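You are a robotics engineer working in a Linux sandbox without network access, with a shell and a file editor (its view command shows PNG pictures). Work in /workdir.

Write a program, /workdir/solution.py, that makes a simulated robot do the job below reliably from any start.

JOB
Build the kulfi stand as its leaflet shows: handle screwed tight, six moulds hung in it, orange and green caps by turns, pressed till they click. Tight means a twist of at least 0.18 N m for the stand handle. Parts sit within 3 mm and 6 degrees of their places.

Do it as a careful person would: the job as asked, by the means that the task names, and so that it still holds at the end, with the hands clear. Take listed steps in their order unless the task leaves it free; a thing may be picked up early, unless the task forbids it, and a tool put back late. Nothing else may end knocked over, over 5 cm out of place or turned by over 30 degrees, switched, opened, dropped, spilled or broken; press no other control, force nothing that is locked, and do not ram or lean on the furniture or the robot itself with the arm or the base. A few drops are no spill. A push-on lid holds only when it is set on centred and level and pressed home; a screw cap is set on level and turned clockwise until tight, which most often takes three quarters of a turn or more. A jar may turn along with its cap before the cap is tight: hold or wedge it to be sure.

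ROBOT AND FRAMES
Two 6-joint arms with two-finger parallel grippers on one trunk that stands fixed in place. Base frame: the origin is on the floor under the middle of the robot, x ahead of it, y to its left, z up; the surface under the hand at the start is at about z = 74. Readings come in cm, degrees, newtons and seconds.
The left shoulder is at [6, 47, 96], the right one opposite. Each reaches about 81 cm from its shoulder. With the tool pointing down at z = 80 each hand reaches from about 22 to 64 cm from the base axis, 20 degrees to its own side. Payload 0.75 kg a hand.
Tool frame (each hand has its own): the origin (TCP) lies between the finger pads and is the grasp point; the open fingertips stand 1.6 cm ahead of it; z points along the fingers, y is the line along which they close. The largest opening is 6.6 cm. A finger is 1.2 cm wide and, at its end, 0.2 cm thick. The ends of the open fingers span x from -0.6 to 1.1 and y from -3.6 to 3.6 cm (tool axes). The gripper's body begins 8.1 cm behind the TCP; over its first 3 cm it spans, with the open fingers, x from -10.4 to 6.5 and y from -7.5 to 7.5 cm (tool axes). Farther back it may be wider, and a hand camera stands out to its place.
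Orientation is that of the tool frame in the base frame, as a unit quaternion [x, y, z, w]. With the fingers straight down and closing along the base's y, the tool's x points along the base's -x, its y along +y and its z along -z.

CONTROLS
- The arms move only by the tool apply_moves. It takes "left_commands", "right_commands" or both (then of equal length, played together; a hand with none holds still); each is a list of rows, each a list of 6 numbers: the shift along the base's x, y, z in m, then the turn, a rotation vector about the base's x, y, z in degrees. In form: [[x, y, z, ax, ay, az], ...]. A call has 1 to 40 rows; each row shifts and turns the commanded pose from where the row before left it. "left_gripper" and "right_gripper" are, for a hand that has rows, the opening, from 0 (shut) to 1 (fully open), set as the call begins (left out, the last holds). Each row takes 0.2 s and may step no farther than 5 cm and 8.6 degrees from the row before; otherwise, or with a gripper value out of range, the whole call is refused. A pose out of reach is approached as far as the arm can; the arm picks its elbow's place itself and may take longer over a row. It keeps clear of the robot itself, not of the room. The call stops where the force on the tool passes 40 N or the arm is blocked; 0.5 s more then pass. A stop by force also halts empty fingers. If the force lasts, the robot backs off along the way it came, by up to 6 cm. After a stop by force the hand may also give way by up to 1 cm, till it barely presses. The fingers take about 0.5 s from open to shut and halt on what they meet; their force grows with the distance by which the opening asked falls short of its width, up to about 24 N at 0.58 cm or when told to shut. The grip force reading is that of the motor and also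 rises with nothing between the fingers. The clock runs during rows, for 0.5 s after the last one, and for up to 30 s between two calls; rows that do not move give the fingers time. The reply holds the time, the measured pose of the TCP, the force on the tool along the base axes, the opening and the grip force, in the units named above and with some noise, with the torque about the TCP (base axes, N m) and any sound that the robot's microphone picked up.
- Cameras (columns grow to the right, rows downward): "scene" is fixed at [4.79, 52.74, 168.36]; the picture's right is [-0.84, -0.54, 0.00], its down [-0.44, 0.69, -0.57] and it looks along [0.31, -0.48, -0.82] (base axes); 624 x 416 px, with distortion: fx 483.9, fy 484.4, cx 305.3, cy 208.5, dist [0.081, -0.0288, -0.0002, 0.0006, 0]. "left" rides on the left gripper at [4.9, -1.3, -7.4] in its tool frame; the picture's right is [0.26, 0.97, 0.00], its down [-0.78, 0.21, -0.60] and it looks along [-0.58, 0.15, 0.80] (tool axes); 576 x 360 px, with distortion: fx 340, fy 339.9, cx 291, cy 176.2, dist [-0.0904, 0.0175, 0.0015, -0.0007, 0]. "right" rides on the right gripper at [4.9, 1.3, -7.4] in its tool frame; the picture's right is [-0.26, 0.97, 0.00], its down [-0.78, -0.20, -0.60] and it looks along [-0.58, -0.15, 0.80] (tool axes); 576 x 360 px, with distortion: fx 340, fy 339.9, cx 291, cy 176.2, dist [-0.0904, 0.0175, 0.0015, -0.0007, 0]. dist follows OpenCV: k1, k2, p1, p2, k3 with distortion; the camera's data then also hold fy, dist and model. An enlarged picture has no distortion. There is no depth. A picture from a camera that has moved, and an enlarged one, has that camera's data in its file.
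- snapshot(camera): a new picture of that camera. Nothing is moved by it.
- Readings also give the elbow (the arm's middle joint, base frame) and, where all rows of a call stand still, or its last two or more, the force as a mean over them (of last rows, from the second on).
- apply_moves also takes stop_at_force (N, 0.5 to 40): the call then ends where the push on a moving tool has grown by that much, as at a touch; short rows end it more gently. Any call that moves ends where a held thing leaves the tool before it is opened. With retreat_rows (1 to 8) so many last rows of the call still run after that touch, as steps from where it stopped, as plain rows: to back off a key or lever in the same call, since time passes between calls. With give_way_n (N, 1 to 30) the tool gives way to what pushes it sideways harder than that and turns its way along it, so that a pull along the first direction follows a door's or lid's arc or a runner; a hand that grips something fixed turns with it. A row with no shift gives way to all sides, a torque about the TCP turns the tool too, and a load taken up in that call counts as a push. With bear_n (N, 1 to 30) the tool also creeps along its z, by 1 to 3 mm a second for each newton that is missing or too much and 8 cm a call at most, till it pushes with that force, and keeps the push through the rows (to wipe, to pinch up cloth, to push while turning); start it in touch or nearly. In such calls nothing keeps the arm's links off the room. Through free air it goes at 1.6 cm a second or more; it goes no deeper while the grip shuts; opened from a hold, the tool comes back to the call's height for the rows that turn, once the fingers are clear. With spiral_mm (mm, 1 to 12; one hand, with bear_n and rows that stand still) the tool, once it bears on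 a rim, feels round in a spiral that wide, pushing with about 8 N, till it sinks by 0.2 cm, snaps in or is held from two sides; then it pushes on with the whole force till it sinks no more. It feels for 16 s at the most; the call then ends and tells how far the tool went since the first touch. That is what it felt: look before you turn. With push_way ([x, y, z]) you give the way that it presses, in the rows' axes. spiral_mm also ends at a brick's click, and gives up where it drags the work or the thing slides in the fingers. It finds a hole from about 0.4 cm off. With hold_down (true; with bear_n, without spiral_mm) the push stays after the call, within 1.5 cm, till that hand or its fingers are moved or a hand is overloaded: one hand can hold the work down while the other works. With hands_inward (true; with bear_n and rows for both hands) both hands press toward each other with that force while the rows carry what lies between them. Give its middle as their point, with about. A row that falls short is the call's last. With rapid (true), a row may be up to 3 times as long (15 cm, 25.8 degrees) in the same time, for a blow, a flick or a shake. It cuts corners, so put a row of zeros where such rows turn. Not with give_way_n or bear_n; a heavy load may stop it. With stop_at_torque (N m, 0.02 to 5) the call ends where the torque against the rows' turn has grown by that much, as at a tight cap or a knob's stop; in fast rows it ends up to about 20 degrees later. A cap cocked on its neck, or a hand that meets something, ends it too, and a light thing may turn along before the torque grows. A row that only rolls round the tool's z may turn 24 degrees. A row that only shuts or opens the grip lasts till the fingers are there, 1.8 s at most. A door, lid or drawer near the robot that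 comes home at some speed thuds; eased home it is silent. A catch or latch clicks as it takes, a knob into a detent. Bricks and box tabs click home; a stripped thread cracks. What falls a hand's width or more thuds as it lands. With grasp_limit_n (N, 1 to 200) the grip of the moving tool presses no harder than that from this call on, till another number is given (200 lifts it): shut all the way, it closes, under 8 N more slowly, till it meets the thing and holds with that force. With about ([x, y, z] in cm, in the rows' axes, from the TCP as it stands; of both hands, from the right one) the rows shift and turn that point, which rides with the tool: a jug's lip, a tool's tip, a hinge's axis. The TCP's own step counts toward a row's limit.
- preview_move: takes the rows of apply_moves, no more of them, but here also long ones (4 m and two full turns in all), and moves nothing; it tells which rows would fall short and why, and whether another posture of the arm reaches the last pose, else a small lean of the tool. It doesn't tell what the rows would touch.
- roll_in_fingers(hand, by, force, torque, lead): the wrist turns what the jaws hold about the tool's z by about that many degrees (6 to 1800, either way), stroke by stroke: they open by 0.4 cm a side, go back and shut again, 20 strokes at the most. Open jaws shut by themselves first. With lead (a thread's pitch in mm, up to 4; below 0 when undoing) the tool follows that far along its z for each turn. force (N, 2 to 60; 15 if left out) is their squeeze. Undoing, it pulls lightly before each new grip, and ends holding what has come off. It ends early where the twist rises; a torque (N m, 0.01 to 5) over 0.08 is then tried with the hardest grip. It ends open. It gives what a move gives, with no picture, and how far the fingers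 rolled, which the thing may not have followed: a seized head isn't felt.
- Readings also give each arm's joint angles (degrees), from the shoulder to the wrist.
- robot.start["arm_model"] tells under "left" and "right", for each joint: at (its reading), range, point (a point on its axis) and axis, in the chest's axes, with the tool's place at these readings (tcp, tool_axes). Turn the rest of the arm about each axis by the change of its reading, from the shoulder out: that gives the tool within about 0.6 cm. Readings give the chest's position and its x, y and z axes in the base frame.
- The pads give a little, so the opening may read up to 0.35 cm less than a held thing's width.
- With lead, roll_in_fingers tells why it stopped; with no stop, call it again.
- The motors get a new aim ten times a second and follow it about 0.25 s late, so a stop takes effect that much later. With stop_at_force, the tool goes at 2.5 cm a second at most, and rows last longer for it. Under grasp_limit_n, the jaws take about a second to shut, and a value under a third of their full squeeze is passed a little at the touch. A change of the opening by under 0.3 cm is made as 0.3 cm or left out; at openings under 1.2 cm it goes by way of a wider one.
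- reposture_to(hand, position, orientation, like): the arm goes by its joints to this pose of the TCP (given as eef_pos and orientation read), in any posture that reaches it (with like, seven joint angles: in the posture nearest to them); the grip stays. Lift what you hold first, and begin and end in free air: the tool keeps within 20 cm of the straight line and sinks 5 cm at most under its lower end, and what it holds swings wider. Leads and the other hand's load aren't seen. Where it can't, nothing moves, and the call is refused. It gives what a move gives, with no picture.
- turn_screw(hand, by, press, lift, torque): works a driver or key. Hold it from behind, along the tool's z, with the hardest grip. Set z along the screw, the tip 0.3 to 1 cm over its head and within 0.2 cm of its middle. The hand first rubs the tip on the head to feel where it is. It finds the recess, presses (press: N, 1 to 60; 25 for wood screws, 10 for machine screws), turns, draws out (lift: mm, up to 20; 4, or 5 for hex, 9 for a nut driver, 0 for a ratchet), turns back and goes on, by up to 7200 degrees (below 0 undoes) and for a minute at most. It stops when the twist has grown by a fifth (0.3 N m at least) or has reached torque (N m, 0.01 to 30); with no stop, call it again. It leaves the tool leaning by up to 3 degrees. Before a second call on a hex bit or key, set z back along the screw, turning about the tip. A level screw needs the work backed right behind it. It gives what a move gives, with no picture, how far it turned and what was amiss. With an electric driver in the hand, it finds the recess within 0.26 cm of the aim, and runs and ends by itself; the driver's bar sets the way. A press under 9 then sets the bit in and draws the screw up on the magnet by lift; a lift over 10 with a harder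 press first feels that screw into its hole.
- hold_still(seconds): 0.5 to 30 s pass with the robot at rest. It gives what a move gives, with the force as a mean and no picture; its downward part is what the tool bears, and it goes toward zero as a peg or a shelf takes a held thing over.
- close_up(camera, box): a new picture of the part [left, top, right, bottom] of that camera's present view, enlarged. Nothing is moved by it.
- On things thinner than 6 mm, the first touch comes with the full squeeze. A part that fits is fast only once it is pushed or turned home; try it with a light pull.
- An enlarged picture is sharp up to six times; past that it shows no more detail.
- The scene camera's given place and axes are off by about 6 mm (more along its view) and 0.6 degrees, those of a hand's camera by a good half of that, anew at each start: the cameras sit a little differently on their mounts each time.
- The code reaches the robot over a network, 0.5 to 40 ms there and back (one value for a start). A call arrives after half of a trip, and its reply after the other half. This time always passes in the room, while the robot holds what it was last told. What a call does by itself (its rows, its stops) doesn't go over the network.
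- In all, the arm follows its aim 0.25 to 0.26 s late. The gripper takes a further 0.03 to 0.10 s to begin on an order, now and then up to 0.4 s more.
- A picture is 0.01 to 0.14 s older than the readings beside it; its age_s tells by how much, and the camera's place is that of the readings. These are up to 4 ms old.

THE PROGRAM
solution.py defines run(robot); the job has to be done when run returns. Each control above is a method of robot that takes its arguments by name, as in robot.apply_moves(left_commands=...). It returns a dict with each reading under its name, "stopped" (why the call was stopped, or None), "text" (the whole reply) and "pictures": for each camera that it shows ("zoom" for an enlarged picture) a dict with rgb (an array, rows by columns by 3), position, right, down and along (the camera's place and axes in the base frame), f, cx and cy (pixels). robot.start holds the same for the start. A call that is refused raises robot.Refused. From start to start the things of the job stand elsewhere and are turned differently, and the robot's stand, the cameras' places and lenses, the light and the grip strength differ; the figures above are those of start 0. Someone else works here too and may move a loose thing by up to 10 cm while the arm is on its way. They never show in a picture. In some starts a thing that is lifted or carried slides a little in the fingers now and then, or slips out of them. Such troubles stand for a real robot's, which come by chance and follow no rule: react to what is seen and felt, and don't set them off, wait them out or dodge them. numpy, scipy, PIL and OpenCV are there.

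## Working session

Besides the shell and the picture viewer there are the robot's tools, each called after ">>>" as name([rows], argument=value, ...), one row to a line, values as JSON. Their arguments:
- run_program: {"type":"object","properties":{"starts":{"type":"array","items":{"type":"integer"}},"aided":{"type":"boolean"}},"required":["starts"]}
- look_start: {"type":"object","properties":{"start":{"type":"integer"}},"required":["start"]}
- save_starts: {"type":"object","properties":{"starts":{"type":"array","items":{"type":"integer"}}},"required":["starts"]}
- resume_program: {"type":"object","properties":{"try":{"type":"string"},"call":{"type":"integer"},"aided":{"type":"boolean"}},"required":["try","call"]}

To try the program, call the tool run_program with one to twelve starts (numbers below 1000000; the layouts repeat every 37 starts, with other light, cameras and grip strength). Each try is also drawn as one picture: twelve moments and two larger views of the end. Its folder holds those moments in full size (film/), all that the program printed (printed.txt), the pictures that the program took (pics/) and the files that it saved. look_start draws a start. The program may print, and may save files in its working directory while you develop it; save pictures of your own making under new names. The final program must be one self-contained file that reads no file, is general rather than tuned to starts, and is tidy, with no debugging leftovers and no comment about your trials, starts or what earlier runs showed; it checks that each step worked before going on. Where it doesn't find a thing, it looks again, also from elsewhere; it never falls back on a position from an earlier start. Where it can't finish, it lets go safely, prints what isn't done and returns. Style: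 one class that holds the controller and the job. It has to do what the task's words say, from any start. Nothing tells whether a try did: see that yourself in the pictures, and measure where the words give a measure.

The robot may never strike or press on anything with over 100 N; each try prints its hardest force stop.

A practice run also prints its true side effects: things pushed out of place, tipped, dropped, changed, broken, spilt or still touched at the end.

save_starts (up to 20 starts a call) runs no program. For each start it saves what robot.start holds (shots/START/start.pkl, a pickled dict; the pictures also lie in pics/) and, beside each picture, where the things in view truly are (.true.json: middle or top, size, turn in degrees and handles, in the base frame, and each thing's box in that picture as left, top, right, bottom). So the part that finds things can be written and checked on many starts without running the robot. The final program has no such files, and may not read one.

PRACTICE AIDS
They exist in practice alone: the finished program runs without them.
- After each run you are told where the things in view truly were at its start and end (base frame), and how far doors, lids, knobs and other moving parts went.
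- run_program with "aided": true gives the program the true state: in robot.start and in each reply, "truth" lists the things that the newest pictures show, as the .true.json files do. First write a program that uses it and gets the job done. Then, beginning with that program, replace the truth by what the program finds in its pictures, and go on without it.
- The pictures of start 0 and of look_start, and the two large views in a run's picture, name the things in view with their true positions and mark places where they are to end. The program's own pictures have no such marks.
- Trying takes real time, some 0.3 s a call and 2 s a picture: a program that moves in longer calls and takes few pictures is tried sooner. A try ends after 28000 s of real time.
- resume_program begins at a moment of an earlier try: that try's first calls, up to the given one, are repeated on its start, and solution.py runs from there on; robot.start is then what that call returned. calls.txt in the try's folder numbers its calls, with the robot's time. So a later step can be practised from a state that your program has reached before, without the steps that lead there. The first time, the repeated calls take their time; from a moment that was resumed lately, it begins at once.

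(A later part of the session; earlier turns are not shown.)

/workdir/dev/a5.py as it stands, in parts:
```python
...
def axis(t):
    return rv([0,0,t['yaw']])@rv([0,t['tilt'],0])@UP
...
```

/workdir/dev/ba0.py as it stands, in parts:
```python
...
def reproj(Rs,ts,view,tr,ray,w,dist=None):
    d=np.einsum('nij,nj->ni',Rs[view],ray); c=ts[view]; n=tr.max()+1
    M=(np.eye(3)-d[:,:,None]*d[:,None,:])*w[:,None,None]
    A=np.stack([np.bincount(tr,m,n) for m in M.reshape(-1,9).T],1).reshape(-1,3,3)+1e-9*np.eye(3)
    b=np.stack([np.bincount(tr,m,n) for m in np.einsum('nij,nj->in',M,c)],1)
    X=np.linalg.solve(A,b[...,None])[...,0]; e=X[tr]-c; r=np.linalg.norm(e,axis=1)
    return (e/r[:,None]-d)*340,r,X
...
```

View /workdir/tmp/a.png

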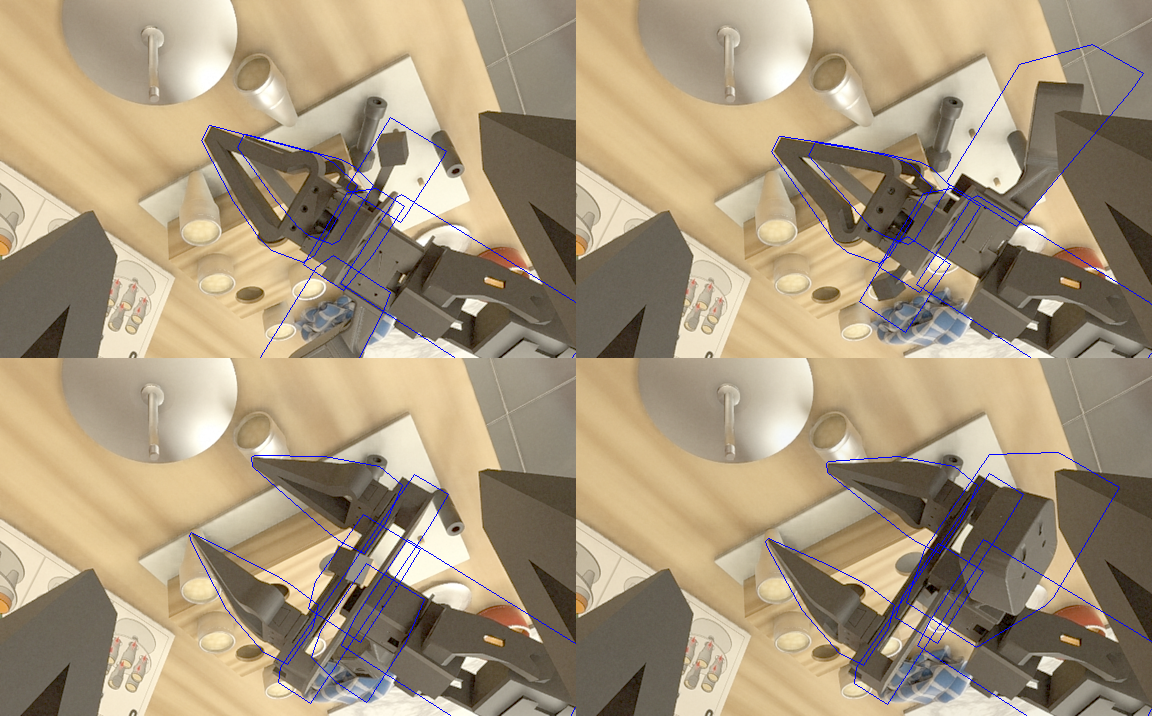

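```bash
mkdir -p /workdir/src && cd /workdir && cat > src/10_geometry.py <<'E'
"""Builds the kulfi stand with two arms and their hand cameras.

The arms first calibrate themselves from overlapping pictures of the table. Every part is then
found by matching its outline in several pictures, and looked at again before it is taken, in the
hand, and once it is in place. Lengths are in cm and angles in degrees, in the calibrated base frame.
"""
from functools import lru_cache
from itertools import product
from types import SimpleNamespace as Record

import cv2
import numpy as np
from scipy import ndimage
from scipy.sparse import coo_matrix
from scipy.sparse.csgraph import connected_components
from scipy.spatial import ConvexHull
from scipy.spatial.transform import Rotation

# ---------------------------------------------------------------- geometry

X, Y, UP = np.eye(3)


def unit(v):
    v = np.asarray(v, float)
    return v / np.maximum(np.linalg.norm(v, axis=-1, keepdims=True), 1e-12)


def length(v):
    return np.linalg.norm(v, axis=-1)


def turn(vector):
    """Rotation matrix of a rotation vector."""
    return Rotation.from_rotvec(np.array(vector, float), degrees=True).as_matrix()


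def turn_of(matrix):
    """Rotation vector of a rotation matrix."""
    return Rotation.from_matrix(matrix).as_rotvec(degrees=True)


def spin(axis, angle):
    """Rotation matrices about the coordinate axis 0, 1 or 2."""
    angle = np.radians(angle)
    i, j = (axis + 1) % 3, (axis + 2) % 3
    matrix = np.zeros(np.shape(angle) + (3, 3))
    matrix[..., axis, axis] = 1
    matrix[..., i, i] = matrix[..., j, j] = np.cos(angle)
    matrix[..., j, i], matrix[..., i, j] = np.sin(angle), -np.sin(angle)
    return matrix


def angle_between(a, b):
    return np.degrees(np.arctan2(length(np.cross(a, b)), (a * b).sum(-1)))


def swing(a, b):
    """The shortest rotation that takes direction a to direction b."""
    return turn(unit(np.cross(a, b)) * angle_between(a, b))


def frame_along(axis):
    """A frame whose z is the given axis."""
    return swing(UP, axis) if axis[2] > -0.999 else swing(-UP, axis) @ spin(0, 180)


def bearing(v):
    return np.degrees(np.arctan2(v[..., 1], v[..., 0]))


def heading(angle):
    return spin(2, angle)[..., 0]


def box(xs, ys, zs):
    return np.array(list(product(xs, ys, zs)), float)


def hull(points):
    """A convex body: its corners, and its faces as rows (normal, offset)."""
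    shell = ConvexHull(points)
    return Record(corners=shell.points[shell.vertices], faces=np.unique(shell.equations.round(4), axis=0))


def placed(body, origin, frame):
    normals = body.faces[:, :3] @ frame.T
    return Record(corners=body.corners @ frame.T + origin, faces=np.c_[normals, body.faces[:, 3] - normals @ origin])


def distance_to(body, points):
    """Signed distance of points from a convex body; near its corners it reads short."""
    return (body.faces[:, :3] @ points.T + body.faces[:, 3:]).max(0)


def hidden(points, eye, bodies, margin=0.0):
    """Which points lie behind or in one of the bodies, seen from the eye."""
    covered = np.zeros(len(points), bool)
    for body in bodies:
        near = (body.faces[:, :3] @ eye + body.faces[:, 3] - margin)[:, None]
        far = body.faces[:, :3] @ points.T + body.faces[:, 3:] - margin
        if ((near[:, 0] > 0) & (far.min(1, initial=1) > 0)).any():
            continue
        crossing = near / np.where(near == far, 1e-9, near - far)
        enter = np.where(far <= near, crossing, 0).max(0, initial=0)
        leave = np.where(far > near, crossing, 1).min(0, initial=1)
        covered |= enter < leave
    return covered


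def circle(centre, axis, radius, count):
    """Points on a circle, and its tangents there."""
    frame = frame_along(axis)
    angles = np.arange(count) * 360 / count
    return centre + radius * heading(angles) @ frame.T, heading(angles + 90) @ frame.T


def segment(start, end, step):
    """Points on a straight line, and its tangents there."""
    count = max(2, int(length(end - start) / step))
    share = (np.arange(count)[:, None] + 0.5) / count
    return start + share * (end - start), np.tile(unit(end - start), (count, 1))


def joined(curves):
    return tuple(np.concatenate(column) for column in zip(*curves))


# ---------------------------------------------------------------- the robot

UPPER_ARM, FOREARM, HAND = np.hypot(30, 6), 30.0, 20.0
ELBOW_OFFSET = np.degrees(np.arctan2(6, 30))
JOINT_LOW = np.array([-60, -96, 20, -120, 14, -167.0])    # clear of limits, full stretch and a straight wrist
JOINT_HIGH = np.array([120, 66, 168, 120, 120, 167.0])
FULL_GAP, FINGERTIP = 6.6, 1.6
FINGER_SECTIONS = ((1.6, -0.2, 0.85, 0.25), (0, -0.75, 1.15, 0.95), (-2.5, -1.85, 1.9, 2.25),
                   (-5, -2.7, 2.8, 2.7), (-6, -2.8, 2.8, 3.1), (-7.8, -2.4, 2.4, 3.0))    # z, x from, x to, thickness
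CALIBRATION_SPREAD = np.r_[1, 2, 2, 4, 4, 4, [1] * 3, [0.4] * 6]    # joint zeros, shoulder, camera shift and turn


def shoulder(side):
    return np.array([6, -47.0 * side, 96])


def forward(side, q):
    """TCP, tool frame, elbow and wrist at joint angles q; side is -1 for the left arm and 1 for the right."""
    q = np.moveaxis(np.asarray(q, float), -1, 0)
    base = spin(2, side * q[0])
    elbow = shoulder(side) + UPPER_ARM * (base @ spin(1, q[1] + ELBOW_OFFSET))[..., 2]
    forearm = base @ spin(1, q[1] + q[2])
    wrist = elbow + FOREARM * forearm[..., 2]
    frame = forearm @ spin(2, side * q[3]) @ spin(1, q[4]) @ spin(2, side * q[5])
    return wrist + HAND * frame[..., 2], frame, elbow, wrist


def inverse(side, tcp, frame):
    """Joint angles for tool poses; a pose out of reach comes out with a straight elbow."""
    wrist = tcp - HAND * frame[..., 2] - shoulder(side)
    reach = length(wrist)
    slope = angle_between(wrist, UP)

    def corner(near, far):
        return np.degrees(np.arccos(np.clip((near ** 2 + reach ** 2 - far ** 2) / (2 * near * reach), -1, 1)))

    upper, lower = slope - corner(UPPER_ARM, FOREARM), slope + corner(FOREARM, UPPER_ARM)
    rest = np.swapaxes(spin(2, bearing(wrist)) @ spin(1, lower), -1, -2) @ frame
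    return np.stack([side * bearing(wrist), upper - ELBOW_OFFSET, lower - upper + ELBOW_OFFSET,
                     side * bearing(rest[..., 2]), angle_between(rest[..., 2], UP),
                     side * bearing(rest[..., 2, :] * [-1, 1, 0])], -1)


def joint_room(q):
    """Degrees left to the nearest joint limit."""
    return np.minimum(q - JOINT_LOW, JOINT_HIGH - q).min(-1)


def joint_play(q):
    """Middle and half width of the band in which each joint's reading trails its command."""
    tcp, _, _, wrist = forward(1, q)
    lever = length((0.75 * wrist + 0.25 * tcp - shoulder(1))[:2])
    return (np.array([0, 0.034 * lever - 0.25, 0.42, 0, 0, 0]),
            np.array([0.15, 0.3 + 0.015 * lever, 0.35, 0.2, 0.22, 0.2]))


def lens_place(side):
    return np.array([4.9, 1.3 * side, -7.4])


@lru_cache(None)
def gripper(side, gap_mm):
    """The gripper as convex bodies in the tool frame, the two fingers first."""
    half = gap_mm / 20
    fingers = [[(x, way * y, z) for z, left, right, thickness in FINGER_SECTIONS
                for x in (left, right) for y in (half, half + thickness)] for way in (1, -1)]
    rail = box((-2.2, 2.2), (-7.6, 7.6), (-8, -10.5))
    camera = box((2, 6.5), (1.3 * side - 2, 1.3 * side + 2), (-7.9, -11))
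    bracket = np.r_[box((-10.6, -6), (-3.2, 3.2), (-8.3, -13)), box((-12, -2), (-3.2, 3.2), (-11, -15))]
    wrist = box((-3.2, 3.2), (-3.8, 3.8), (-10, -23))
    return [hull(points) for points in (*fingers, rail, camera, bracket, wrist)]


def aimed_camera(side, target, distance, azimuth, lean, roll, rise=0.2):
    """Tool pose whose camera sees the target from a distance, leaning from straight down towards an azimuth."""
    ray = unit(np.array([-0.58, -0.15 * side, 0.8]) + rise * np.array([0.78, 0.2 * side, 0.6]))
    frame = spin(2, azimuth) @ spin(1, -np.asarray(lean)) @ spin(2, roll) @ spin(1, 180) @ swing(ray, UP)
    return target - frame @ ray * np.asarray(distance)[..., None] - frame @ lens_place(side), frame


E
cat > src/30_pictures.py <<'E'
# ---------------------------------------------------------------- pictures

def project(view, points):
    local = (points - view.eye) @ view.frame
    depth = np.maximum(local[..., 2], 0.3)
    x, y = local[..., 0] / depth, local[..., 1] / depth
    k1, k2, p1, p2, _ = view.distortion
    r = np.minimum(x * x + y * y, 2)
    gain = 1 + k1 * r + k2 * r * r
    return view.centre + view.focal * np.stack([x * gain + 2 * p1 * x * y + p2 * (r + 2 * x * x),
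                                                y * gain + 2 * p2 * x * y + p1 * (r + 2 * y * y)], -1)


def camera_rays(view, pixels):
    """Directions of pixels in the camera's own frame."""
    matrix = np.array([[view.focal[0], 0, view.centre[0]], [0, view.focal[1], view.centre[1]], [0, 0, 1]])
    flat = cv2.undistortPoints(np.array(pixels, float).reshape(-1, 1, 2), matrix, view.distortion)[:, 0]
    return unit(np.c_[flat, np.ones(len(flat))])


def in_picture(view, pixels, border=3):
    rows, columns = view.rgb.shape[:2]
    return ((pixels > border) & (pixels < np.array([columns, rows]) - 1 - border)).all(-1)


def sample(image, pixels):
    pixels = np.asarray(pixels, np.float32)
    return cv2.remap(image, pixels[..., 0], pixels[..., 1], cv2.INTER_LINEAR, borderMode=cv2.BORDER_REPLICATE)


def lab_of(view):
    return cv2.GaussianBlur(cv2.cvtColor(view.rgb.astype(np.float32) / 255, cv2.COLOR_RGB2Lab), (0, 0), 0.7)


def robot_mask(view):
    """1 where the picture is free of the robot itself."""
    rows, columns = view.rgb.shape[:2]
    grid = np.stack(np.meshgrid(np.arange(2, columns, 4), np.arange(2, rows, 4)), -1)
    far = view.eye + 70 * camera_rays(view, grid) @ view.frame.T
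    free = ~hidden(far, view.eye, view.robot, 0.15).reshape(grid.shape[:2])
    free = cv2.erode(free.astype(np.uint8), np.ones((3, 3)))
    return cv2.resize(free, (columns, rows), interpolation=cv2.INTER_NEAREST)


def keypoints(view):
    """Rays, descriptors and weights of a picture's SIFT features."""
    finder = cv2.SIFT_create(1500, contrastThreshold=0.01, enable_precise_upscale=True)
    found, codes = finder.detectAndCompute(cv2.cvtColor(view.rgb, cv2.COLOR_RGB2GRAY), robot_mask(view))
    if len(found) < 2:
        return np.tile(UP, (2, 1)), np.zeros((2, 128), np.float32), np.zeros(2)
    sizes = np.array([point.size for point in found])
    return (camera_rays(view, [point.pt for point in found]), np.sqrt(codes / codes.sum(1, keepdims=True)),
            1 / (1 + (sizes / 6) ** 2))


def feature_tracks(features):
    """Features seen in three pictures or more: for each sighting its picture, track, ray and weight."""
    first = np.cumsum([0] + [len(rays) for rays, _, _ in features])
    links = [np.zeros((0, 2), int)]
    for i in range(len(features)):
        for j in range(i):
            likeness = features[i][1] @ features[j][1].T
            a, b = np.arange(len(likeness)), likeness.argmax(1)
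            second, best = np.partition(likeness, -2, axis=1)[:, -2:].T
            clear = (likeness.argmax(0)[b] == a) & (1 - best < 0.6 * (1 - second))
            if clear.sum() < 15:
                continue
            a, b = a[clear], b[clear]
            here, there = features[i][0][a], features[j][0][b]
            _, agree = cv2.findEssentialMat(here[:, :2] / here[:, 2:], there[:, :2] / there[:, 2:], np.eye(3),
                                            cv2.RANSAC, 0.999, 1 / 340)
            if agree is not None and agree.sum() >= 12:
                links.append(np.c_[a + first[i], b + first[j]][agree.ravel() > 0])
    links = np.concatenate(links)
    _, track = connected_components(coo_matrix((np.ones(len(links)), links.T), (first[-1],) * 2), directed=False)
    picture = np.repeat(np.arange(len(features)), np.diff(first))
    sightings = np.bincount(track)
    pictures = np.bincount(np.unique(track * len(features) + picture) // len(features))
    keep = ((sightings >= 3) & (pictures == sightings))[track]
    return (picture[keep], np.unique(track[keep], return_inverse=True)[1],
            np.concatenate([f[0] for f in features])[keep], np.concatenate([f[2] for f in features])[keep])


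def triangulate(eyes, rays, track, weight):
    """The point of each track, and each sighting's miss in pixels and its range."""
    across = (np.eye(3) - rays[:, :, None] * rays[:, None, :]) * weight[:, None, None]
    normal = np.stack([np.bincount(track, term) for term in across.reshape(-1, 9).T], 1).reshape(-1, 3, 3)
    pull = np.stack([np.bincount(track, term) for term in np.einsum('nij,nj->in', across, eyes)], 1)
    points = np.linalg.solve(normal + 1e-10 * np.eye(3), pull[..., None])[..., 0]
    sight = points[track] - eyes
    return points, (unit(sight) - rays) * 340, length(sight)


def camera_pose(side, errors, q, eye, frame):
    """Where a camera truly is that reads as (eye, frame), given its arm's errors."""
    read_tcp, read_tool = forward(side, q)[:2]
    tcp, tool = forward(side, q + errors[:6])[:2]
    return (tcp + errors[6:9] + tool @ (read_tool.T @ (eye - read_tcp) + errors[9:12]),
            tool @ turn(errors[12:]) @ read_tool.T @ frame)


def bundle_adjust(views, errors):
    """Both arms' errors (2 x 15) that make the pictures agree, their covariance, and the well-seen points."""
    picture, track, rays, trust = feature_tracks([view.features for view in views])
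    spread = np.tile(CALIBRATION_SPREAD, 2)

    def solve(guess, weight):
        poses = [camera_pose(v.side, guess.reshape(2, -1)[int(v.side > 0)], v.q, *v.read_pose) for v in views]
        eyes, frames = (np.array(column)[picture] for column in zip(*poses))
        return triangulate(eyes, np.einsum('nij,nj->ni', frames, rays), track, weight)

    errors, weight, ranges = errors.ravel(), trust, np.full(len(track), 40.0)
    for tolerance in (20, 8, 3, 1.5, 1, 0.7, 0.6, 0.6):
        for _ in range(3):
            _, miss, ranges = solve(errors, weight / ranges ** 2)
            ranges = np.clip(ranges, 10, 300)
            weight = trust / (1 + (length(miss) / tolerance) ** 2)
        points, miss, _ = solve(errors, weight / ranges ** 2)
        scale = np.sqrt(weight)[:, None] / tolerance
        slopes = np.stack([((solve(errors + nudge, weight / ranges ** 2)[1] - miss) * scale).ravel() / 0.01
                           for nudge in 0.01 * np.eye(len(errors))], 1)
        covariance = np.linalg.inv(slopes.T @ slopes + np.diag(spread ** -2))
        errors = errors - covariance @ (slopes.T @ (miss * scale).ravel() + errors / spread ** 2)
    good = length(miss) < 0.8
    frames = np.array([view.read_pose[1] for view in views])[picture]
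    sight = np.einsum('nij,nj->ni', frames, rays) * good[:, None]
    count = np.bincount(track, good)
    parallax = 1 - length(np.stack([np.bincount(track, s) for s in sight.T], 1)) / np.maximum(count, 1)
    return errors.reshape(2, -1), covariance, points[(count >= 3) & (parallax > 0.005)]


E
cat > src/50_controller.py <<'E'
# ---------------------------------------------------------------- controller and job

SURVEY = (    # point looked at (x, y to the arm's own side), distance, azimuth to the middle, lean, roll
    ((48, 26), 50, 25, 25, 0), ((54, 34), 48, -5, 30, -40), ((58, 36), 44, 15, 40, 20), ((52, 22), 45, 25, 30, 70),
    ((46, 30), 40, 55, 15, 30), ((50, 12), 48, 55, 30, -40), ((56, 4), 42, 45, 42, 0), ((50, 22), 45, 25, 30, -70),
    ((40, 18), 40, -5, 15, -30), ((54, 22), 40, -22, 45, 0), ((54, 16), 40, 72, 45, 0), ((44, 8), 46, 40, 20, 25))


class KulfiBuilder:
    """Drives both arms, keeps a model of what is on the table, and does the job."""

    def __init__(self, robot):
        self.robot = robot
        self.arms = [Record(name=name, side=side, errors=np.zeros(15), held=None, trim=np.zeros((2, 6)))
                     for name, side in (('left', -1), ('right', 1))]
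        self.left, self.right = self.arms
        self.note(robot.start)
        for arm in self.arms:
            arm.aim, arm.grip = arm.q.copy(), arm.gap
        self.parts, self.views = [], []
        self.boards, self.rack, self.table_edge = [], None, None
        self.scenery = np.zeros((0, 3))

    # ------------------------------------------------------------ readings and calibrated poses

    def note(self, reply):
        self.reply = reply
        for arm in self.arms:
            frame = Rotation.from_quat(reply[arm.name + '_orientation']).as_matrix()
            arm.q = inverse(arm.side, np.array(reply[arm.name + '_eef_pos'], float), frame)
            joints = np.delete(reply[arm.name + '_joint angles'], 2)
            if abs(arm.q - joints).max() > 3:
                arm.q = joints
            arm.gap = reply[arm.name + '_finger_gap']
            arm.force = np.array(reply[arm.name + '_contact_force'])

    def call(self, control, **arguments):
        reply = getattr(self.robot, control)(**arguments)
        if 'left_eef_pos' in reply:
            self.note(reply)
        return reply

    def other(self, arm):
        return self.right if arm is self.left else self.left

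    def links(self, arm, q=None):
        """True TCP, tool frame, elbow and wrist at the present or given readings."""
        tcp, frame, elbow, wrist = forward(arm.side, (arm.q if q is None else q) + arm.errors[:6])
        return tcp + arm.errors[6:9], frame, elbow + arm.errors[6:9], wrist + arm.errors[6:9]

    def tool(self, arm, q=None):
        return self.links(arm, q)[:2]

    def joints_for(self, arm, tcp, frame):
        return inverse(arm.side, tcp - arm.errors[6:9], frame) - arm.errors[:6]

    def arm_bodies(self, arm):
        """Gripper and forearm as convex bodies where they are now."""
        tcp, frame, elbow, wrist = self.links(arm)
        forearm = hull(box((-4, 4), (-4, 4), (-3, FOREARM + 3)))
        return ([placed(body, tcp, frame) for body in gripper(arm.side, round(arm.gap * 10))]
                + [placed(forearm, elbow, frame_along(unit(wrist - elbow)))])

    # ------------------------------------------------------------ moving

    def follow(self, arm, path, speed=1.0, grip=None, touching=False, settle=0, **options):
        """Runs through joint waypoints, leading each joint by its play. False if the robot stopped early."""
        middle, half = joint_play(arm.q)
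        edges = middle + [-half, half] + arm.trim
        slack = (arm.q - arm.aim - edges[0]) / (edges[1] - edges[0])
        aims, last, run = [arm.aim], arm.q, np.zeros(6)
        for q in path:
            step = q - last
            run = np.where(step * run >= 0, run + step, step)
            slack = np.clip(slack - step / 0.25, np.minimum(slack, 0), np.maximum(slack, 1))
            middle, half = joint_play(q)
            edges = middle + [-half, half] + arm.trim
            aims.append(q - edges[0] - slack * (edges[1] - edges[0]))
            last = q
        if not self.command(arm, aims, speed, grip, settle, **options):
            return False
        if not touching:
            miss = np.clip(arm.trim + arm.q - last, -0.5, 0.5) - arm.trim
            arm.trim += 0.5 * miss * [(run > 0.4) & (slack <= 0), (run < -0.4) & (slack >= 1)]
            arm.trim[1] = np.maximum(arm.trim[1], arm.trim[0] - 1.6 * half)
        return True

    def command(self, arm, aims, speed=1.0, grip=None, settle=0, **options):
        """Sends joint commands as rows of tool steps. False if the robot stopped early."""
        tcps, frames = forward(arm.side, np.array(aims))[:2]
        rows = []
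        for shift, before, after in zip(np.diff(tcps, axis=0), frames, frames[1:]):
            rotation = turn_of(after @ before.T)
            count = int(max(length(shift) / 4.5, length(rotation) / 8.3) / speed) + 1
            rows += [[*(shift / count / 100), *(rotation / count)]] * count
        rows += [[0] * 6] * settle
        if grip is not None:
            arm.grip = grip
            options[arm.name + '_gripper'] = float(np.clip(grip / FULL_GAP, 0, 1))
        arm.aim = aims[-1]
        for first in range(0, len(rows), 40):
            reply = self.call('apply_moves', **{arm.name + '_commands': rows[first:first + 40]}, **options)
            if reply['stopped']:
                arm.aim = arm.q.copy()
                return False
        return True

    def sweep(self, arm, start, end, speed=1.0):
        """Waypoints of an even joint move that starts and ends gently."""
        tcps, frames = self.tool(arm, np.linspace(start, end, 9))
        rows = max(length(np.diff(tcps, axis=0)).sum() / 4.0,
                   length(turn_of(frames[1:] @ np.swapaxes(frames[:-1], 1, 2))).sum() / 7.5) / speed
        count = int(rows) + 2
        pace = np.minimum(np.minimum(np.arange(count), np.arange(count)[::-1]) + 0.5, 1)
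        return start + (np.cumsum(pace) / pace.sum())[:, None] * (end - start)

    def reposture(self, arm, q):
        """Goes to joint angles by the robot's own planner, after which the commanded pose is known exactly."""
        tcp, frame = forward(arm.side, q)[:2]
        try:
            reply = self.call('reposture_to', hand=arm.name, position=list(tcp), like=list(np.insert(q, 2, 0)),
                              orientation=list(Rotation.from_matrix(frame).as_quat()))
        except self.robot.Refused:
            return False
        arm.aim = arm.q.copy() if reply['stopped'] else q
        return not reply['stopped']

    def home_joints(self, arm):
        return np.array([-5.0, -25, 100, 0, 100, 0])

    # ------------------------------------------------------------ pictures and calibration

    def picture(self, arm, zoom=None):
        """A picture of a hand's camera, or of a box in it, with the camera's calibrated pose."""
        if zoom is None:
            shot = self.call('snapshot', camera=arm.name)['pictures'][arm.name]
        else:
            shot = self.call('close_up', camera=arm.name, box=[int(side) for side in zoom])['pictures']['zoom']
        frame = Rotation.from_matrix(np.c_[shot['right'], shot['down'], shot['along']]).as_matrix()
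        view = Record(rgb=shot['rgb'], side=arm.side, q=arm.q, read_pose=(np.array(shot['position'], float), frame),
                      focal=np.array([shot['f'], shot.get('fy', shot['f'])]), centre=np.array([shot['cx'], shot['cy']]),
                      distortion=np.array(shot.get('dist', np.zeros(5)), float),
                      postures=[(each.q, each.gap) for each in self.arms])
        return self.register(view)

    def register(self, view):
        """Sets a view's camera pose, and the robot's bodies in it, by the present calibration."""
        view.eye, view.frame = camera_pose(view.side, self.arms[view.side > 0].errors, view.q, *view.read_pose)
        view.robot = []
        for arm, (q, gap) in zip(self.arms, view.postures):
            bodies = self.arm_bodies(Record(side=arm.side, errors=arm.errors, q=q, gap=gap))
            view.robot += bodies[:2] if arm.side == view.side else bodies
        return view

    def survey(self):
        """Pictures of the table from many wrist postures; both arms end at home."""
        for arm in sorted(self.arms, key=lambda each: abs(self.tool(each)[0][1])):
            if not self.reposture(arm, self.home_joints(arm)):
                self.follow(arm, self.sweep(arm, arm.q, self.home_joints(arm)))
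            self.command(arm, [arm.aim] * 2, grip=FULL_GAP)
        for arm in self.arms:
            for (x, y), distance, azimuth, lean, roll in SURVEY:
                pose = aimed_camera(arm.side, np.array([x, -arm.side * y, 76]), distance, arm.side * azimuth, lean,
                                    -arm.side * roll, 0.3)
                if self.follow(arm, self.sweep(arm, arm.q, self.joints_for(arm, *pose)), settle=2):
                    view = self.picture(arm)
                    view.features = keypoints(view)
                    self.views.append(view)
            self.follow(arm, self.sweep(arm, arm.q, self.home_joints(arm)))

    def calibrate(self):
        errors, covariance, points = bundle_adjust(self.views, np.array([arm.errors for arm in self.arms]))
        for arm, found in zip(self.arms, errors):
            arm.errors = found
        for view in self.views:
            self.register(view)
        self.scenery = points
        return covariance

E
cat > dev/t0.py <<'E'
import glob
exec(''.join(open(f).read() for f in sorted(glob.glob('/workdir/src/[0-8]*.py'))))
np.set_printoptions(precision=1,suppress=True,linewidth=200)
for s in(-1,1):
    last=np.array([-5.0, -25, 100, 0, 100, 0]); print(forward(s,last)[0])
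    for (x, y), distance, azimuth, lean, roll in SURVEY:
        p,R=aimed_camera(s,np.array([x,-s*y,76]),distance,s*azimuth,lean,-s*roll,.3); q=inverse(s,p,R)
        P=np.concatenate([np.concatenate([b.corners for b in gripper(s,66)])@R_.T+p_ for p_,R_ in zip(*forward(s,np.linspace(last,q,10))[:2])]); last=q
        if s<0: print(p,q,joint_room(q).round(),'low %.0f far %.0f ymin %.0f'%(P[:,2].min(),P[:,0].max(),(P[:,1]*-s).min()),abs(forward(s,q)[0]-p).max().round(3))
E
python3 dev/t0.py
```

```text
[ 29.4  49.  113.6]
[ 34.2  33.1 114.3] [ 23.  -10.4  85.7   5.2  99.2  -2. ] 21.0 low 112 far 46 ymin 26 0.0
[ 36.2  31.5 111.1] [ 35.3  -6.2  88.6 -14.1  94.    1.1] 26.0 low 109 far 46 ymin 20 0.0
[ 37.8  42.8 104.2] [ -3.4 -19.6 117.3  19.8  64.9  -8.1] 51.0 low 101 far 48 ymin 20 0.0
[ 36.6  31.6 107.5] [ 12.1 -18.5 112.7  28.3  65.5  44.5] 51.0 low 101 far 46 ymin 28 0.0
[ 43.5  36.3 106.6] [ 10.7  12.1  74.1  10.5 103.1 -14.6] 17.0 low 104 far 58 ymin 28 0.0
[ 39.   26.1 111.1] [ 34.3  -2.9  84.9  -3.8  84.  -58.6] 36.0 low 104 far 58 ymin 15 0.0
[ 41.8  19.  102.2] [ 34.    4.8  94.4  10.5  59.9 -16.4] 46.0 low 100 far 50 ymin 12 0.0
[ 33.8  27.6 108.1] [ 47.8 -11.9 102.4 -22.5  79.8 -40.7] 40.0 low 100 far 50 ymin 11 0.0
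[ 34.   16.9 106.8] [ 46.9  15.3  68.4   0.2 103.1  22.6] 17.0 low 105 far 48 ymin 8 0.0
[34.7 14.8 99.7] [ 59.3   8.1  95.8 -26.2  68.8  87.4] 51.0 low 98 far 48 ymin 6 0.0
[48.2 35.8 99.7] [  3.5  11.7  90.9  26.6  74.3 -77.1] 46.0 low 96 far 56 ymin 6 0.0
[ 36.4  16.3 111.6] [39.5 12.6 63.6 12.8 99.4 24.9] 21.0 low 98 far 56 ymin 10 0.0
[ 29.4 -49.  113.6]
```

```bash
cd /workdir && wc -l src/*
cat > src/90_run.py <<'E'

def run(robot):
    KulfiBuilder(robot).build()
E
cat > dev/build.py <<'E'
import sys,glob
src=''.join(open(f).read() for f in sorted(glob.glob('/workdir/src/[0-8]*.py')))
if len(sys.argv)>1: src+='\n\n'+open('/workdir/dev/harness.py').read()+''.join(open(f).read() for f in sys.argv[1:])
else: src+=open('/workdir/src/90_run.py').read()
compile(src,'solution.py','exec'); open('/workdir/solution.py','w').write(src)
E
cat > dev/harness.py <<'E'
import pickle,time,traceback,os
np.set_printoptions(precision=2,suppress=True,linewidth=200)
class Dev(KulfiBuilder):
    def __init__(s,robot):
        s.calls=[]; s.shots=[]; s.truth={}; s.t0=time.time(); s.n=0; s.now=0
        super().__init__(robot)
    def call(s,control,**kw):
        r=super().call(control,**kw); s.n+=1; s.now=r.get('time_s',s.now)
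        s.calls.append(dict(n=s.n,control=control,kw={k:v for k,v in kw.items() if 'commands' not in k},reply={k:v for k,v in r.items() if k not in('pictures',)},aims=[a.aim.copy() for a in s.arms],qs=[a.q.copy() for a in s.arms]))
        if r.get('stopped'): s.say('STOPPED',control,r['stopped'])
        ex=[l for l in r['text'].split('\n') if l.strip() and l.split(':')[0] not in r and control not in('snapshot','close_up') and 'allow' not in l]
        if ex: s.say('TEXT',control,ex)
        return r
    def say(s,*a): print('[%d %.0fs]'%(s.n,s.now),*a)
    def picture(s,arm,zoom=None):
        v=super().picture(arm,zoom); v.n=s.n; v.truth=s.calls[-1]['reply'].get('truth'); s.shots.append(v); return v
    def save(s):
        slim=[Record(**{k:(cv2.imencode('.png',x)[1] if k=='rgb' else x) for k,x in vars(v).items() if k not in('lab','features','maps')}) for v in s.shots]
        pickle.dump(dict(calls=s.calls,shots=slim,errors=[a.errors for a in s.arms],scenery=s.scenery,start={k:v for k,v in s.robot.start.items() if k!='pictures'}),open('log.pkl','wb'))
def run(robot):
    d=Dev(robot)
    try: experiment(d)
    except Exception: print(traceback.format_exc())
    d.say('real %.0f s, cpu %.0f s'%(time.time()-d.t0,time.process_time())); d.save(); print('\n'*3000)
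E
cat > dev/x1.py <<'E'
def experiment(d):
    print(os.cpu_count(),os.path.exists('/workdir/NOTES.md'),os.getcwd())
    d.survey(); d.say('surveyed',time.process_time()); C=d.calibrate(); d.say('calibrated',time.process_time())
    print(np.array([a.errors for a in d.arms]),len(d.scenery))
    rng=np.random.default_rng(0)
    for arm in d.arms:
        for p,lean in(([40,14,96],0),([48,10,96],10),([52,4,96],40)):
            p=np.array(p)*[1,-arm.side,1.]; R=spin(2,arm.side*38)@spin(1,180-lean)
            d.follow(arm,d.sweep(arm,arm.q,d.joints_for(arm,p+2*UP,R)))
            for k in range(3):
                t=p+rng.normal(size=3)*[.3,.3,0]-k*UP; E=[]
                for it in range(4):
                    d.follow(arm,[d.joints_for(arm,t,R)],settle=1); E.append(d.tool(arm)[0]-t)
                print(arm.name,lean,*E)
        print(arm.trim)
        d.follow(arm,d.sweep(arm,arm.q,d.home_joints(arm)))
E
python3 dev/build.py dev/x1.py
```

```text
  208 src/10_geometry.py
  131 src/30_pictures.py
  179 src/50_controller.py
  518 total
```

>>> run_program(starts=[0,1,6,19,27,35], aided=true)

```text
start 0: the program ran to its end; ended at 171 s after 134 calls; force stops 0; side effects: none; picture: runs/009_start0/film.png
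truly, at the start (base frame, cm): kulfi stand foot middle [49.8, -4.5, 79.1], turned -173.0 degrees; black sleeve middle [33.0, 33.8, 77.7], turned -40.0 degrees; holed disc middle [55.4, -29.9, 75.8], turned -90.0 degrees; kulfi mould middle [41.2, 29.0, 79.5], turned 92.0 degrees; kulfi mould middle [48.2, 41.4, 75.7], turned 170.0 degrees; kulfi mould middle [62.8, 34.2, 78.3], turned -121.0 degrees; kulfi mould middle [41.5, 21.0, 79.5], turned 92.0 degrees; kulfi mould middle [49.5, 21.3, 79.5], turned 92.0 degrees; kulfi mould middle [66.2, 22.9, 75.7], turned 38.0 degrees; stand handle middle [34.9, 18.9, 76.1], turned -88.0 degrees; orange cap middle [34.8, -22.0, 75.6], turned 90.0 degrees; green cap middle [34.7, -37.6, 75.6], turned 90.0 degrees; orange cap middle [34.7, -29.8, 75.6], turned 90.0 degrees; green cap middle [42.0, -22.1, 75.6], turned 90.0 degrees; orange cap middle [41.9, -29.9, 75.6], turned 90.0 degrees; green cap middle [41.9, -37.7, 75.6], turned 90.0 degrees
truly, at the end (base frame, cm): kulfi stand foot middle [49.8, -4.5, 79.1], turned -173.0 degrees; black sleeve middle [33.0, 33.8, 77.7], turned -40.0 degrees; holed disc middle [55.4, -29.9, 75.8], turned -90.0 degrees; kulfi mould middle [41.2, 29.0, 79.5], turned 92.0 degrees; kulfi mould middle [48.2, 41.4, 75.7], turned 170.0 degrees; kulfi mould middle [62.8, 34.2, 78.3], turned -121.0 degrees; kulfi mould middle [41.5, 21.0, 79.5], turned 92.0 degrees; kulfi mould middle [49.5, 21.3, 79.5], turned 92.0 degrees; kulfi mould middle [66.2, 22.9, 75.7], turned 38.0 degrees; stand handle middle [34.9, 18.9, 76.1], turned -88.0 degrees; orange cap middle [34.8, -22.0, 75.6], turned 90.0 degrees; green cap middle [34.7, -37.6, 75.6], turned 90.0 degrees; orange cap middle [34.7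, -29.8, 75.6], turned 90.0 degrees; green cap middle [42.0, -22.1, 75.6], turned 90.0 degrees; orange cap middle [41.9, -29.9, 75.6], turned 90.0 degrees; green cap middle [41.9, -37.7, 75.6], turned 90.0 degrees

start 1: the program ran to its end; ended at 170 s after 134 calls; force stops 0; side effects: none; picture: runs/009_start1/film.png
truly, at the start (base frame, cm): kulfi stand foot middle [34.2, -8.6, 79.1], turned 2.0 degrees; black sleeve middle [55.6, 7.4, 76.9], turned -61.0 degrees; holed disc middle [50.5, -35.1, 75.8], turned -88.0 degrees; kulfi mould middle [41.4, 32.8, 79.1], turned 159.0 degrees; kulfi mould middle [45.0, 25.0, 79.5], turned 90.0 degrees; kulfi mould middle [53.0, 25.0, 79.5], turned 90.0 degrees; kulfi mould middle [28.3, 22.6, 79.1], turned 53.0 degrees; kulfi mould middle [45.0, 17.0, 79.5], turned 90.0 degrees; kulfi mould middle [53.0, 17.0, 79.5], turned 90.0 degrees; stand handle middle [24.0, 17.6, 75.7], turned 129.0 degrees; orange cap middle [24.5, -25.7, 75.3], turned -92.0 degrees; green cap middle [26.6, -46.3, 75.5], turned 120.0 degrees; orange cap middle [25.3, -35.6, 75.4], turned 98.0 degrees; green cap middle [31.2, -21.7, 75.3], turned 5.0 degrees; orange cap middle [37.0, -35.4, 75.6], turned 92.0 degrees; green cap middle [37.2, -43.2, 75.6], turned 92.0 degrees
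truly, at the end (base frame, cm): kulfi stand foot middle [34.2, -8.6, 79.1], turned 2.0 degrees; black sleeve middle [55.6, 7.4, 76.9], turned -61.0 degrees; holed disc middle [50.5, -35.1, 75.8], turned -88.0 degrees; kulfi mould middle [41.4, 32.8, 79.1], turned 159.0 degrees; kulfi mould middle [45.0, 25.0, 79.5], turned 90.0 degrees; kulfi mould middle [53.0, 25.0, 79.5], turned 90.0 degrees; kulfi mould middle [28.3, 22.6, 79.1], turned 53.0 degrees; kulfi mould middle [45.0, 17.0, 79.5], turned 90.0 degrees; kulfi mould middle [53.0, 17.0, 79.5], turned 90.0 degrees; stand handle middle [24.0, 17.6, 75.7], turned 129.0 degrees; orange cap middle [24.5, -25.7, 75.3], turned -92.0 degrees; green cap middle [26.6, -46.3, 75.5], turned 120.0 degrees; orange cap middle [25.3, -35.6, 75.4], turned 98.0 degrees; green cap middle [31.2, -21.7, 75.3], turned 5.0 degrees; orange cap middle [37.0, -35.4, 75.6], turned 92.0 degrees; green cap middle [37.2, -43.2, 75.6], turned 92.0 degrees

start 6: the program ran to its end; ended at 169 s after 134 calls; force stops 0; side effects: none; picture: runs/009_start6/film.png
truly, at the start (base frame, cm): kulfi stand foot middle [53.9, -7.5, 79.1], turned -174.0 degrees; black sleeve middle [46.1, 38.3, 77.7], turned 111.0 degrees; holed disc middle [53.0, -30.0, 75.8], turned -90.0 degrees; kulfi mould middle [42.0, 30.0, 79.5], turned 90.0 degrees; kulfi mould middle [50.0, 30.0, 79.5], turned 90.0 degrees; kulfi mould middle [58.0, 30.0, 79.5], turned 90.0 degrees; kulfi mould middle [37.3, 12.1, 78.3], turned 165.0 degrees; kulfi mould middle [53.9, 9.8, 76.0], turned 2.0 degrees; kulfi mould middle [58.0, 22.0, 79.5], turned 90.0 degrees; stand handle middle [31.9, 24.1, 76.1], turned -161.0 degrees; orange cap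 middle [29.6, -17.8, 75.4], turned 169.0 degrees; green cap middle [32.4, -42.3, 75.6], turned -105.0 degrees; orange cap middle [28.0, -30.7, 75.5], turned 19.0 degrees; green cap middle [39.4, -19.1, 75.6], turned 136.0 degrees; orange cap middle [39.5, -30.0, 75.6], turned 90.0 degrees; green cap middle [39.5, -37.8, 75.6], turned 90.0 degrees
truly, at the end (base frame, cm): kulfi stand foot middle [53.9, -7.5, 79.1], turned -174.0 degrees; black sleeve middle [46.1, 38.3, 77.7], turned 111.0 degrees; holed disc middle [53.0, -30.0, 75.8], turned -90.0 degrees; kulfi mould middle [42.0, 30.0, 79.5], turned 90.0 degrees; kulfi mould middle [50.0, 30.0, 79.5], turned 90.0 degrees; kulfi mould middle [58.0, 30.0, 79.5], turned 90.0 degrees; kulfi mould middle [37.3, 12.1, 78.3], turned 165.0 degrees; kulfi mould middle [53.9, 9.8, 76.0], turned 2.0 degrees; kulfi mould middle [58.0, 22.0, 79.5], turned 90.0 degrees; stand handle middle [31.9, 24.1, 76.1], turned -161.0 degrees; orange cap middle [29.6, -17.8, 75.4], turned 169.0 degrees; green cap middle [32.4, -42.3, 75.6], turned -105.0 degrees; orange cap middle [28.0, -30.7, 75.5], turned 19.0 degrees; green cap middle [39.4, -19.1, 75.6], turned 136.0 degrees; orange cap middle [39.5, -30.0, 75.6], turned 90.0 degrees; green cap middle [39.5, -37.8, 75.6], turned 90.0 degrees

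start 19: the program ran to its end; ended at 170 s after 134 calls; force stops 0; side effects: none; picture: runs/009_start19/film.png
truly, at the start (base frame, cm): kulfi stand foot middle [60.9, -10.5, 79.1], turned -3.0 degrees; black sleeve middle [41.8, 6.7, 75.0], turned 115.0 degrees; holed disc middle [68.0, -35.0, 75.8], turned -90.0 degrees; kulfi mould middle [58.0, 24.4, 79.5], turned 90.0 degrees; kulfi mould middle [64.7, 34.8, 76.1], turned -1.0 degrees; kulfi mould middle [74.0, 24.4, 79.5], turned 90.0 degrees; kulfi mould middle [61.7, 4.4, 76.0], turned 175.0 degrees; kulfi mould middle [66.0, 16.4, 79.5], turned 90.0 degrees; kulfi mould middle [74.0, 16.4, 79.5], turned 90.0 degrees; stand handle middle [48.6, 9.2, 75.7], turned -87.0 degrees; orange cap middle [47.4, -21.2, 75.3], turned -81.0 degrees; green cap middle [43.5, -46.6, 75.3], turned 94.0 degrees; orange cap middle [47.3, -35.0, 75.6], turned 90.0 degrees; green cap middle [54.5, -27.2, 75.6], turned 90.0 degrees; orange cap middle [54.5, -35.0, 75.6], turned 90.0 degrees; green cap middle [54.8, -45.6, 75.6], turned -17.0 degrees
truly, at the end (base frame, cm): kulfi stand foot middle [60.9, -10.5, 79.1], turned -3.0 degrees; black sleeve middle [41.8, 6.7, 75.0], turned 115.0 degrees; holed disc middle [68.0, -35.0, 75.8], turned -90.0 degrees; kulfi mould middle [58.0, 24.4, 79.5], turned 90.0 degrees; kulfi mould middle [64.7, 34.8, 76.1], turned -1.0 degrees; kulfi mould middle [74.0, 24.4, 79.5], turned 90.0 degrees; kulfi mould middle [61.7, 4.4, 76.0], turned 175.0 degrees; kulfi mould middle [66.0, 16.4, 79.5], turned 90.0 degrees; kulfi mould middle [74.0, 16.4, 79.5], turned 90.0 degrees; stand handle middle [48.6, 9.2, 75.7], turned -87.0 degrees; orange cap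 middle [47.4, -21.2, 75.3], turned -81.0 degrees; green cap middle [43.5, -46.6, 75.3], turned 94.0 degrees; orange cap middle [47.3, -35.0, 75.6], turned 90.0 degrees; green cap middle [54.5, -27.2, 75.6], turned 90.0 degrees; orange cap middle [54.5, -35.0, 75.6], turned 90.0 degrees; green cap middle [54.8, -45.6, 75.6], turned -17.0 degrees

start 27: the program ran to its end; ended at 169 s after 134 calls; force stops 0; side effects: none; picture: runs/009_start27/film.png
truly, at the start (base frame, cm): kulfi stand foot middle [58.2, 9.8, 79.1], turned 35.0 degrees; black sleeve middle [68.9, 49.8, 76.9], turned 80.0 degrees; holed disc middle [58.0, -20.0, 75.8], turned -90.0 degrees; kulfi mould middle [45.8, 39.7, 79.5], turned 90.0 degrees; kulfi mould middle [53.8, 39.7, 79.5], turned 90.0 degrees; kulfi mould middle [70.1, 40.9, 76.0], turned -98.0 degrees; kulfi mould middle [50.1, 24.8, 79.1], turned -166.0 degrees; kulfi mould middle [53.8, 31.7, 79.5], turned 90.0 degrees; kulfi mould middle [62.3, 25.4, 79.1], turned 135.0 degrees; stand handle middle [40.0, 22.0, 75.7], turned -33.0 degrees; orange cap middle [37.1, -6.8, 75.4], turned 114.0 degrees; green cap middle [34.6, -30.3, 75.6], turned 114.0 degrees; orange cap middle [32.0, -16.0, 75.3], turned 57.0 degrees; green cap middle [50.6, -6.7, 75.4], turned 85.0 degrees; orange cap middle [44.5, -20.0, 75.6], turned 90.0 degrees; green cap middle [44.5, -27.8, 75.6], turned 90.0 degrees
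truly, at the end (base frame, cm): kulfi stand foot middle [58.2, 9.8, 79.1], turned 35.0 degrees; black sleeve middle [68.9, 49.8, 76.9], turned 80.0 degrees; holed disc middle [58.0, -20.0, 75.8], turned -90.0 degrees; kulfi mould middle [45.8, 39.7, 79.5], turned 90.0 degrees; kulfi mould middle [53.8, 39.7, 79.5], turned 90.0 degrees; kulfi mould middle [70.1, 40.9, 76.0], turned -98.0 degrees; kulfi mould middle [50.1, 24.8, 79.1], turned -166.0 degrees; kulfi mould middle [53.8, 31.7, 79.5], turned 90.0 degrees; kulfi mould middle [62.3, 25.4, 79.1], turned 135.0 degrees; stand handle middle [40.0, 22.0, 75.7], turned -33.0 degrees; orange cap middle [37.1, -6.8, 75.4], turned 114.0 degrees; green cap middle [34.6, -30.3, 75.6], turned 114.0 degrees; orange cap middle [32.0, -16.0, 75.3], turned 57.0 degrees; green cap middle [50.6, -6.7, 75.4], turned 85.0 degrees; orange cap middle [44.5, -20.0, 75.6], turned 90.0 degrees; green cap middle [44.5, -27.8, 75.6], turned 90.0 degrees

start 35: the program ran to its end; ended at 173 s after 134 calls; force stops 0; side effects: none; picture: runs/009_start35/film.png
truly, at the start (base frame, cm): kulfi stand foot middle [55.2, -14.1, 79.1], turned -9.0 degrees; black sleeve middle [38.6, 27.2, 77.7], turned 6.0 degrees; holed disc middle [62.2, -43.7, 75.8], turned 0.0 degrees; kulfi mould middle [51.5, 24.8, 79.1], turned -3.0 degrees; kulfi mould middle [55.9, 18.5, 79.5], turned 87.0 degrees; kulfi mould middle [63.9, 18.0, 79.5], turned 87.0 degrees; kulfi mould middle [41.6, 10.2, 79.1], turned -98.0 degrees; kulfi mould middle [53.5, 1.1, 76.2], turned -5.0 degrees; kulfi mould middle [65.2, 3.0, 79.1], turned -153.0 degrees; stand handle middle [31.6, 16.7, 75.3], turned 179.0 degrees; orange cap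 middle [39.2, -30.4, 75.6], turned 8.0 degrees; green cap middle [32.7, -51.9, 75.3], turned -20.0 degrees; orange cap middle [33.2, -42.0, 75.5], turned 26.0 degrees; green cap middle [51.5, -30.2, 75.6], turned -126.0 degrees; orange cap middle [44.5, -40.0, 75.6], turned 90.0 degrees; green cap middle [41.8, -51.4, 75.6], turned 171.0 degrees
truly, at the end (base frame, cm): kulfi stand foot middle [55.2, -14.1, 79.1], turned -9.0 degrees; black sleeve middle [38.6, 27.2, 77.7], turned 6.0 degrees; holed disc middle [62.2, -43.7, 75.8], turned 0.0 degrees; kulfi mould middle [51.5, 24.8, 79.1], turned -3.0 degrees; kulfi mould middle [55.9, 18.5, 79.5], turned 87.0 degrees; kulfi mould middle [63.9, 18.0, 79.5], turned 87.0 degrees; kulfi mould middle [41.6, 10.2, 79.1], turned -98.0 degrees; kulfi mould middle [53.5, 1.1, 76.2], turned -5.0 degrees; kulfi mould middle [65.2, 3.0, 79.1], turned -153.0 degrees; stand handle middle [31.6, 16.7, 75.3], turned 179.0 degrees; orange cap middle [39.2, -30.4, 75.6], turned 8.0 degrees; green cap middle [32.7, -51.9, 75.3], turned -20.0 degrees; orange cap middle [33.2, -42.0, 75.5], turned 26.0 degrees; green cap middle [51.5, -30.2, 75.6], turned -126.0 degrees; orange cap middle [44.5, -40.0, 75.6], turned 90.0 degrees; green cap middle [41.8, -51.4, 75.6], turned 171.0 degrees
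```

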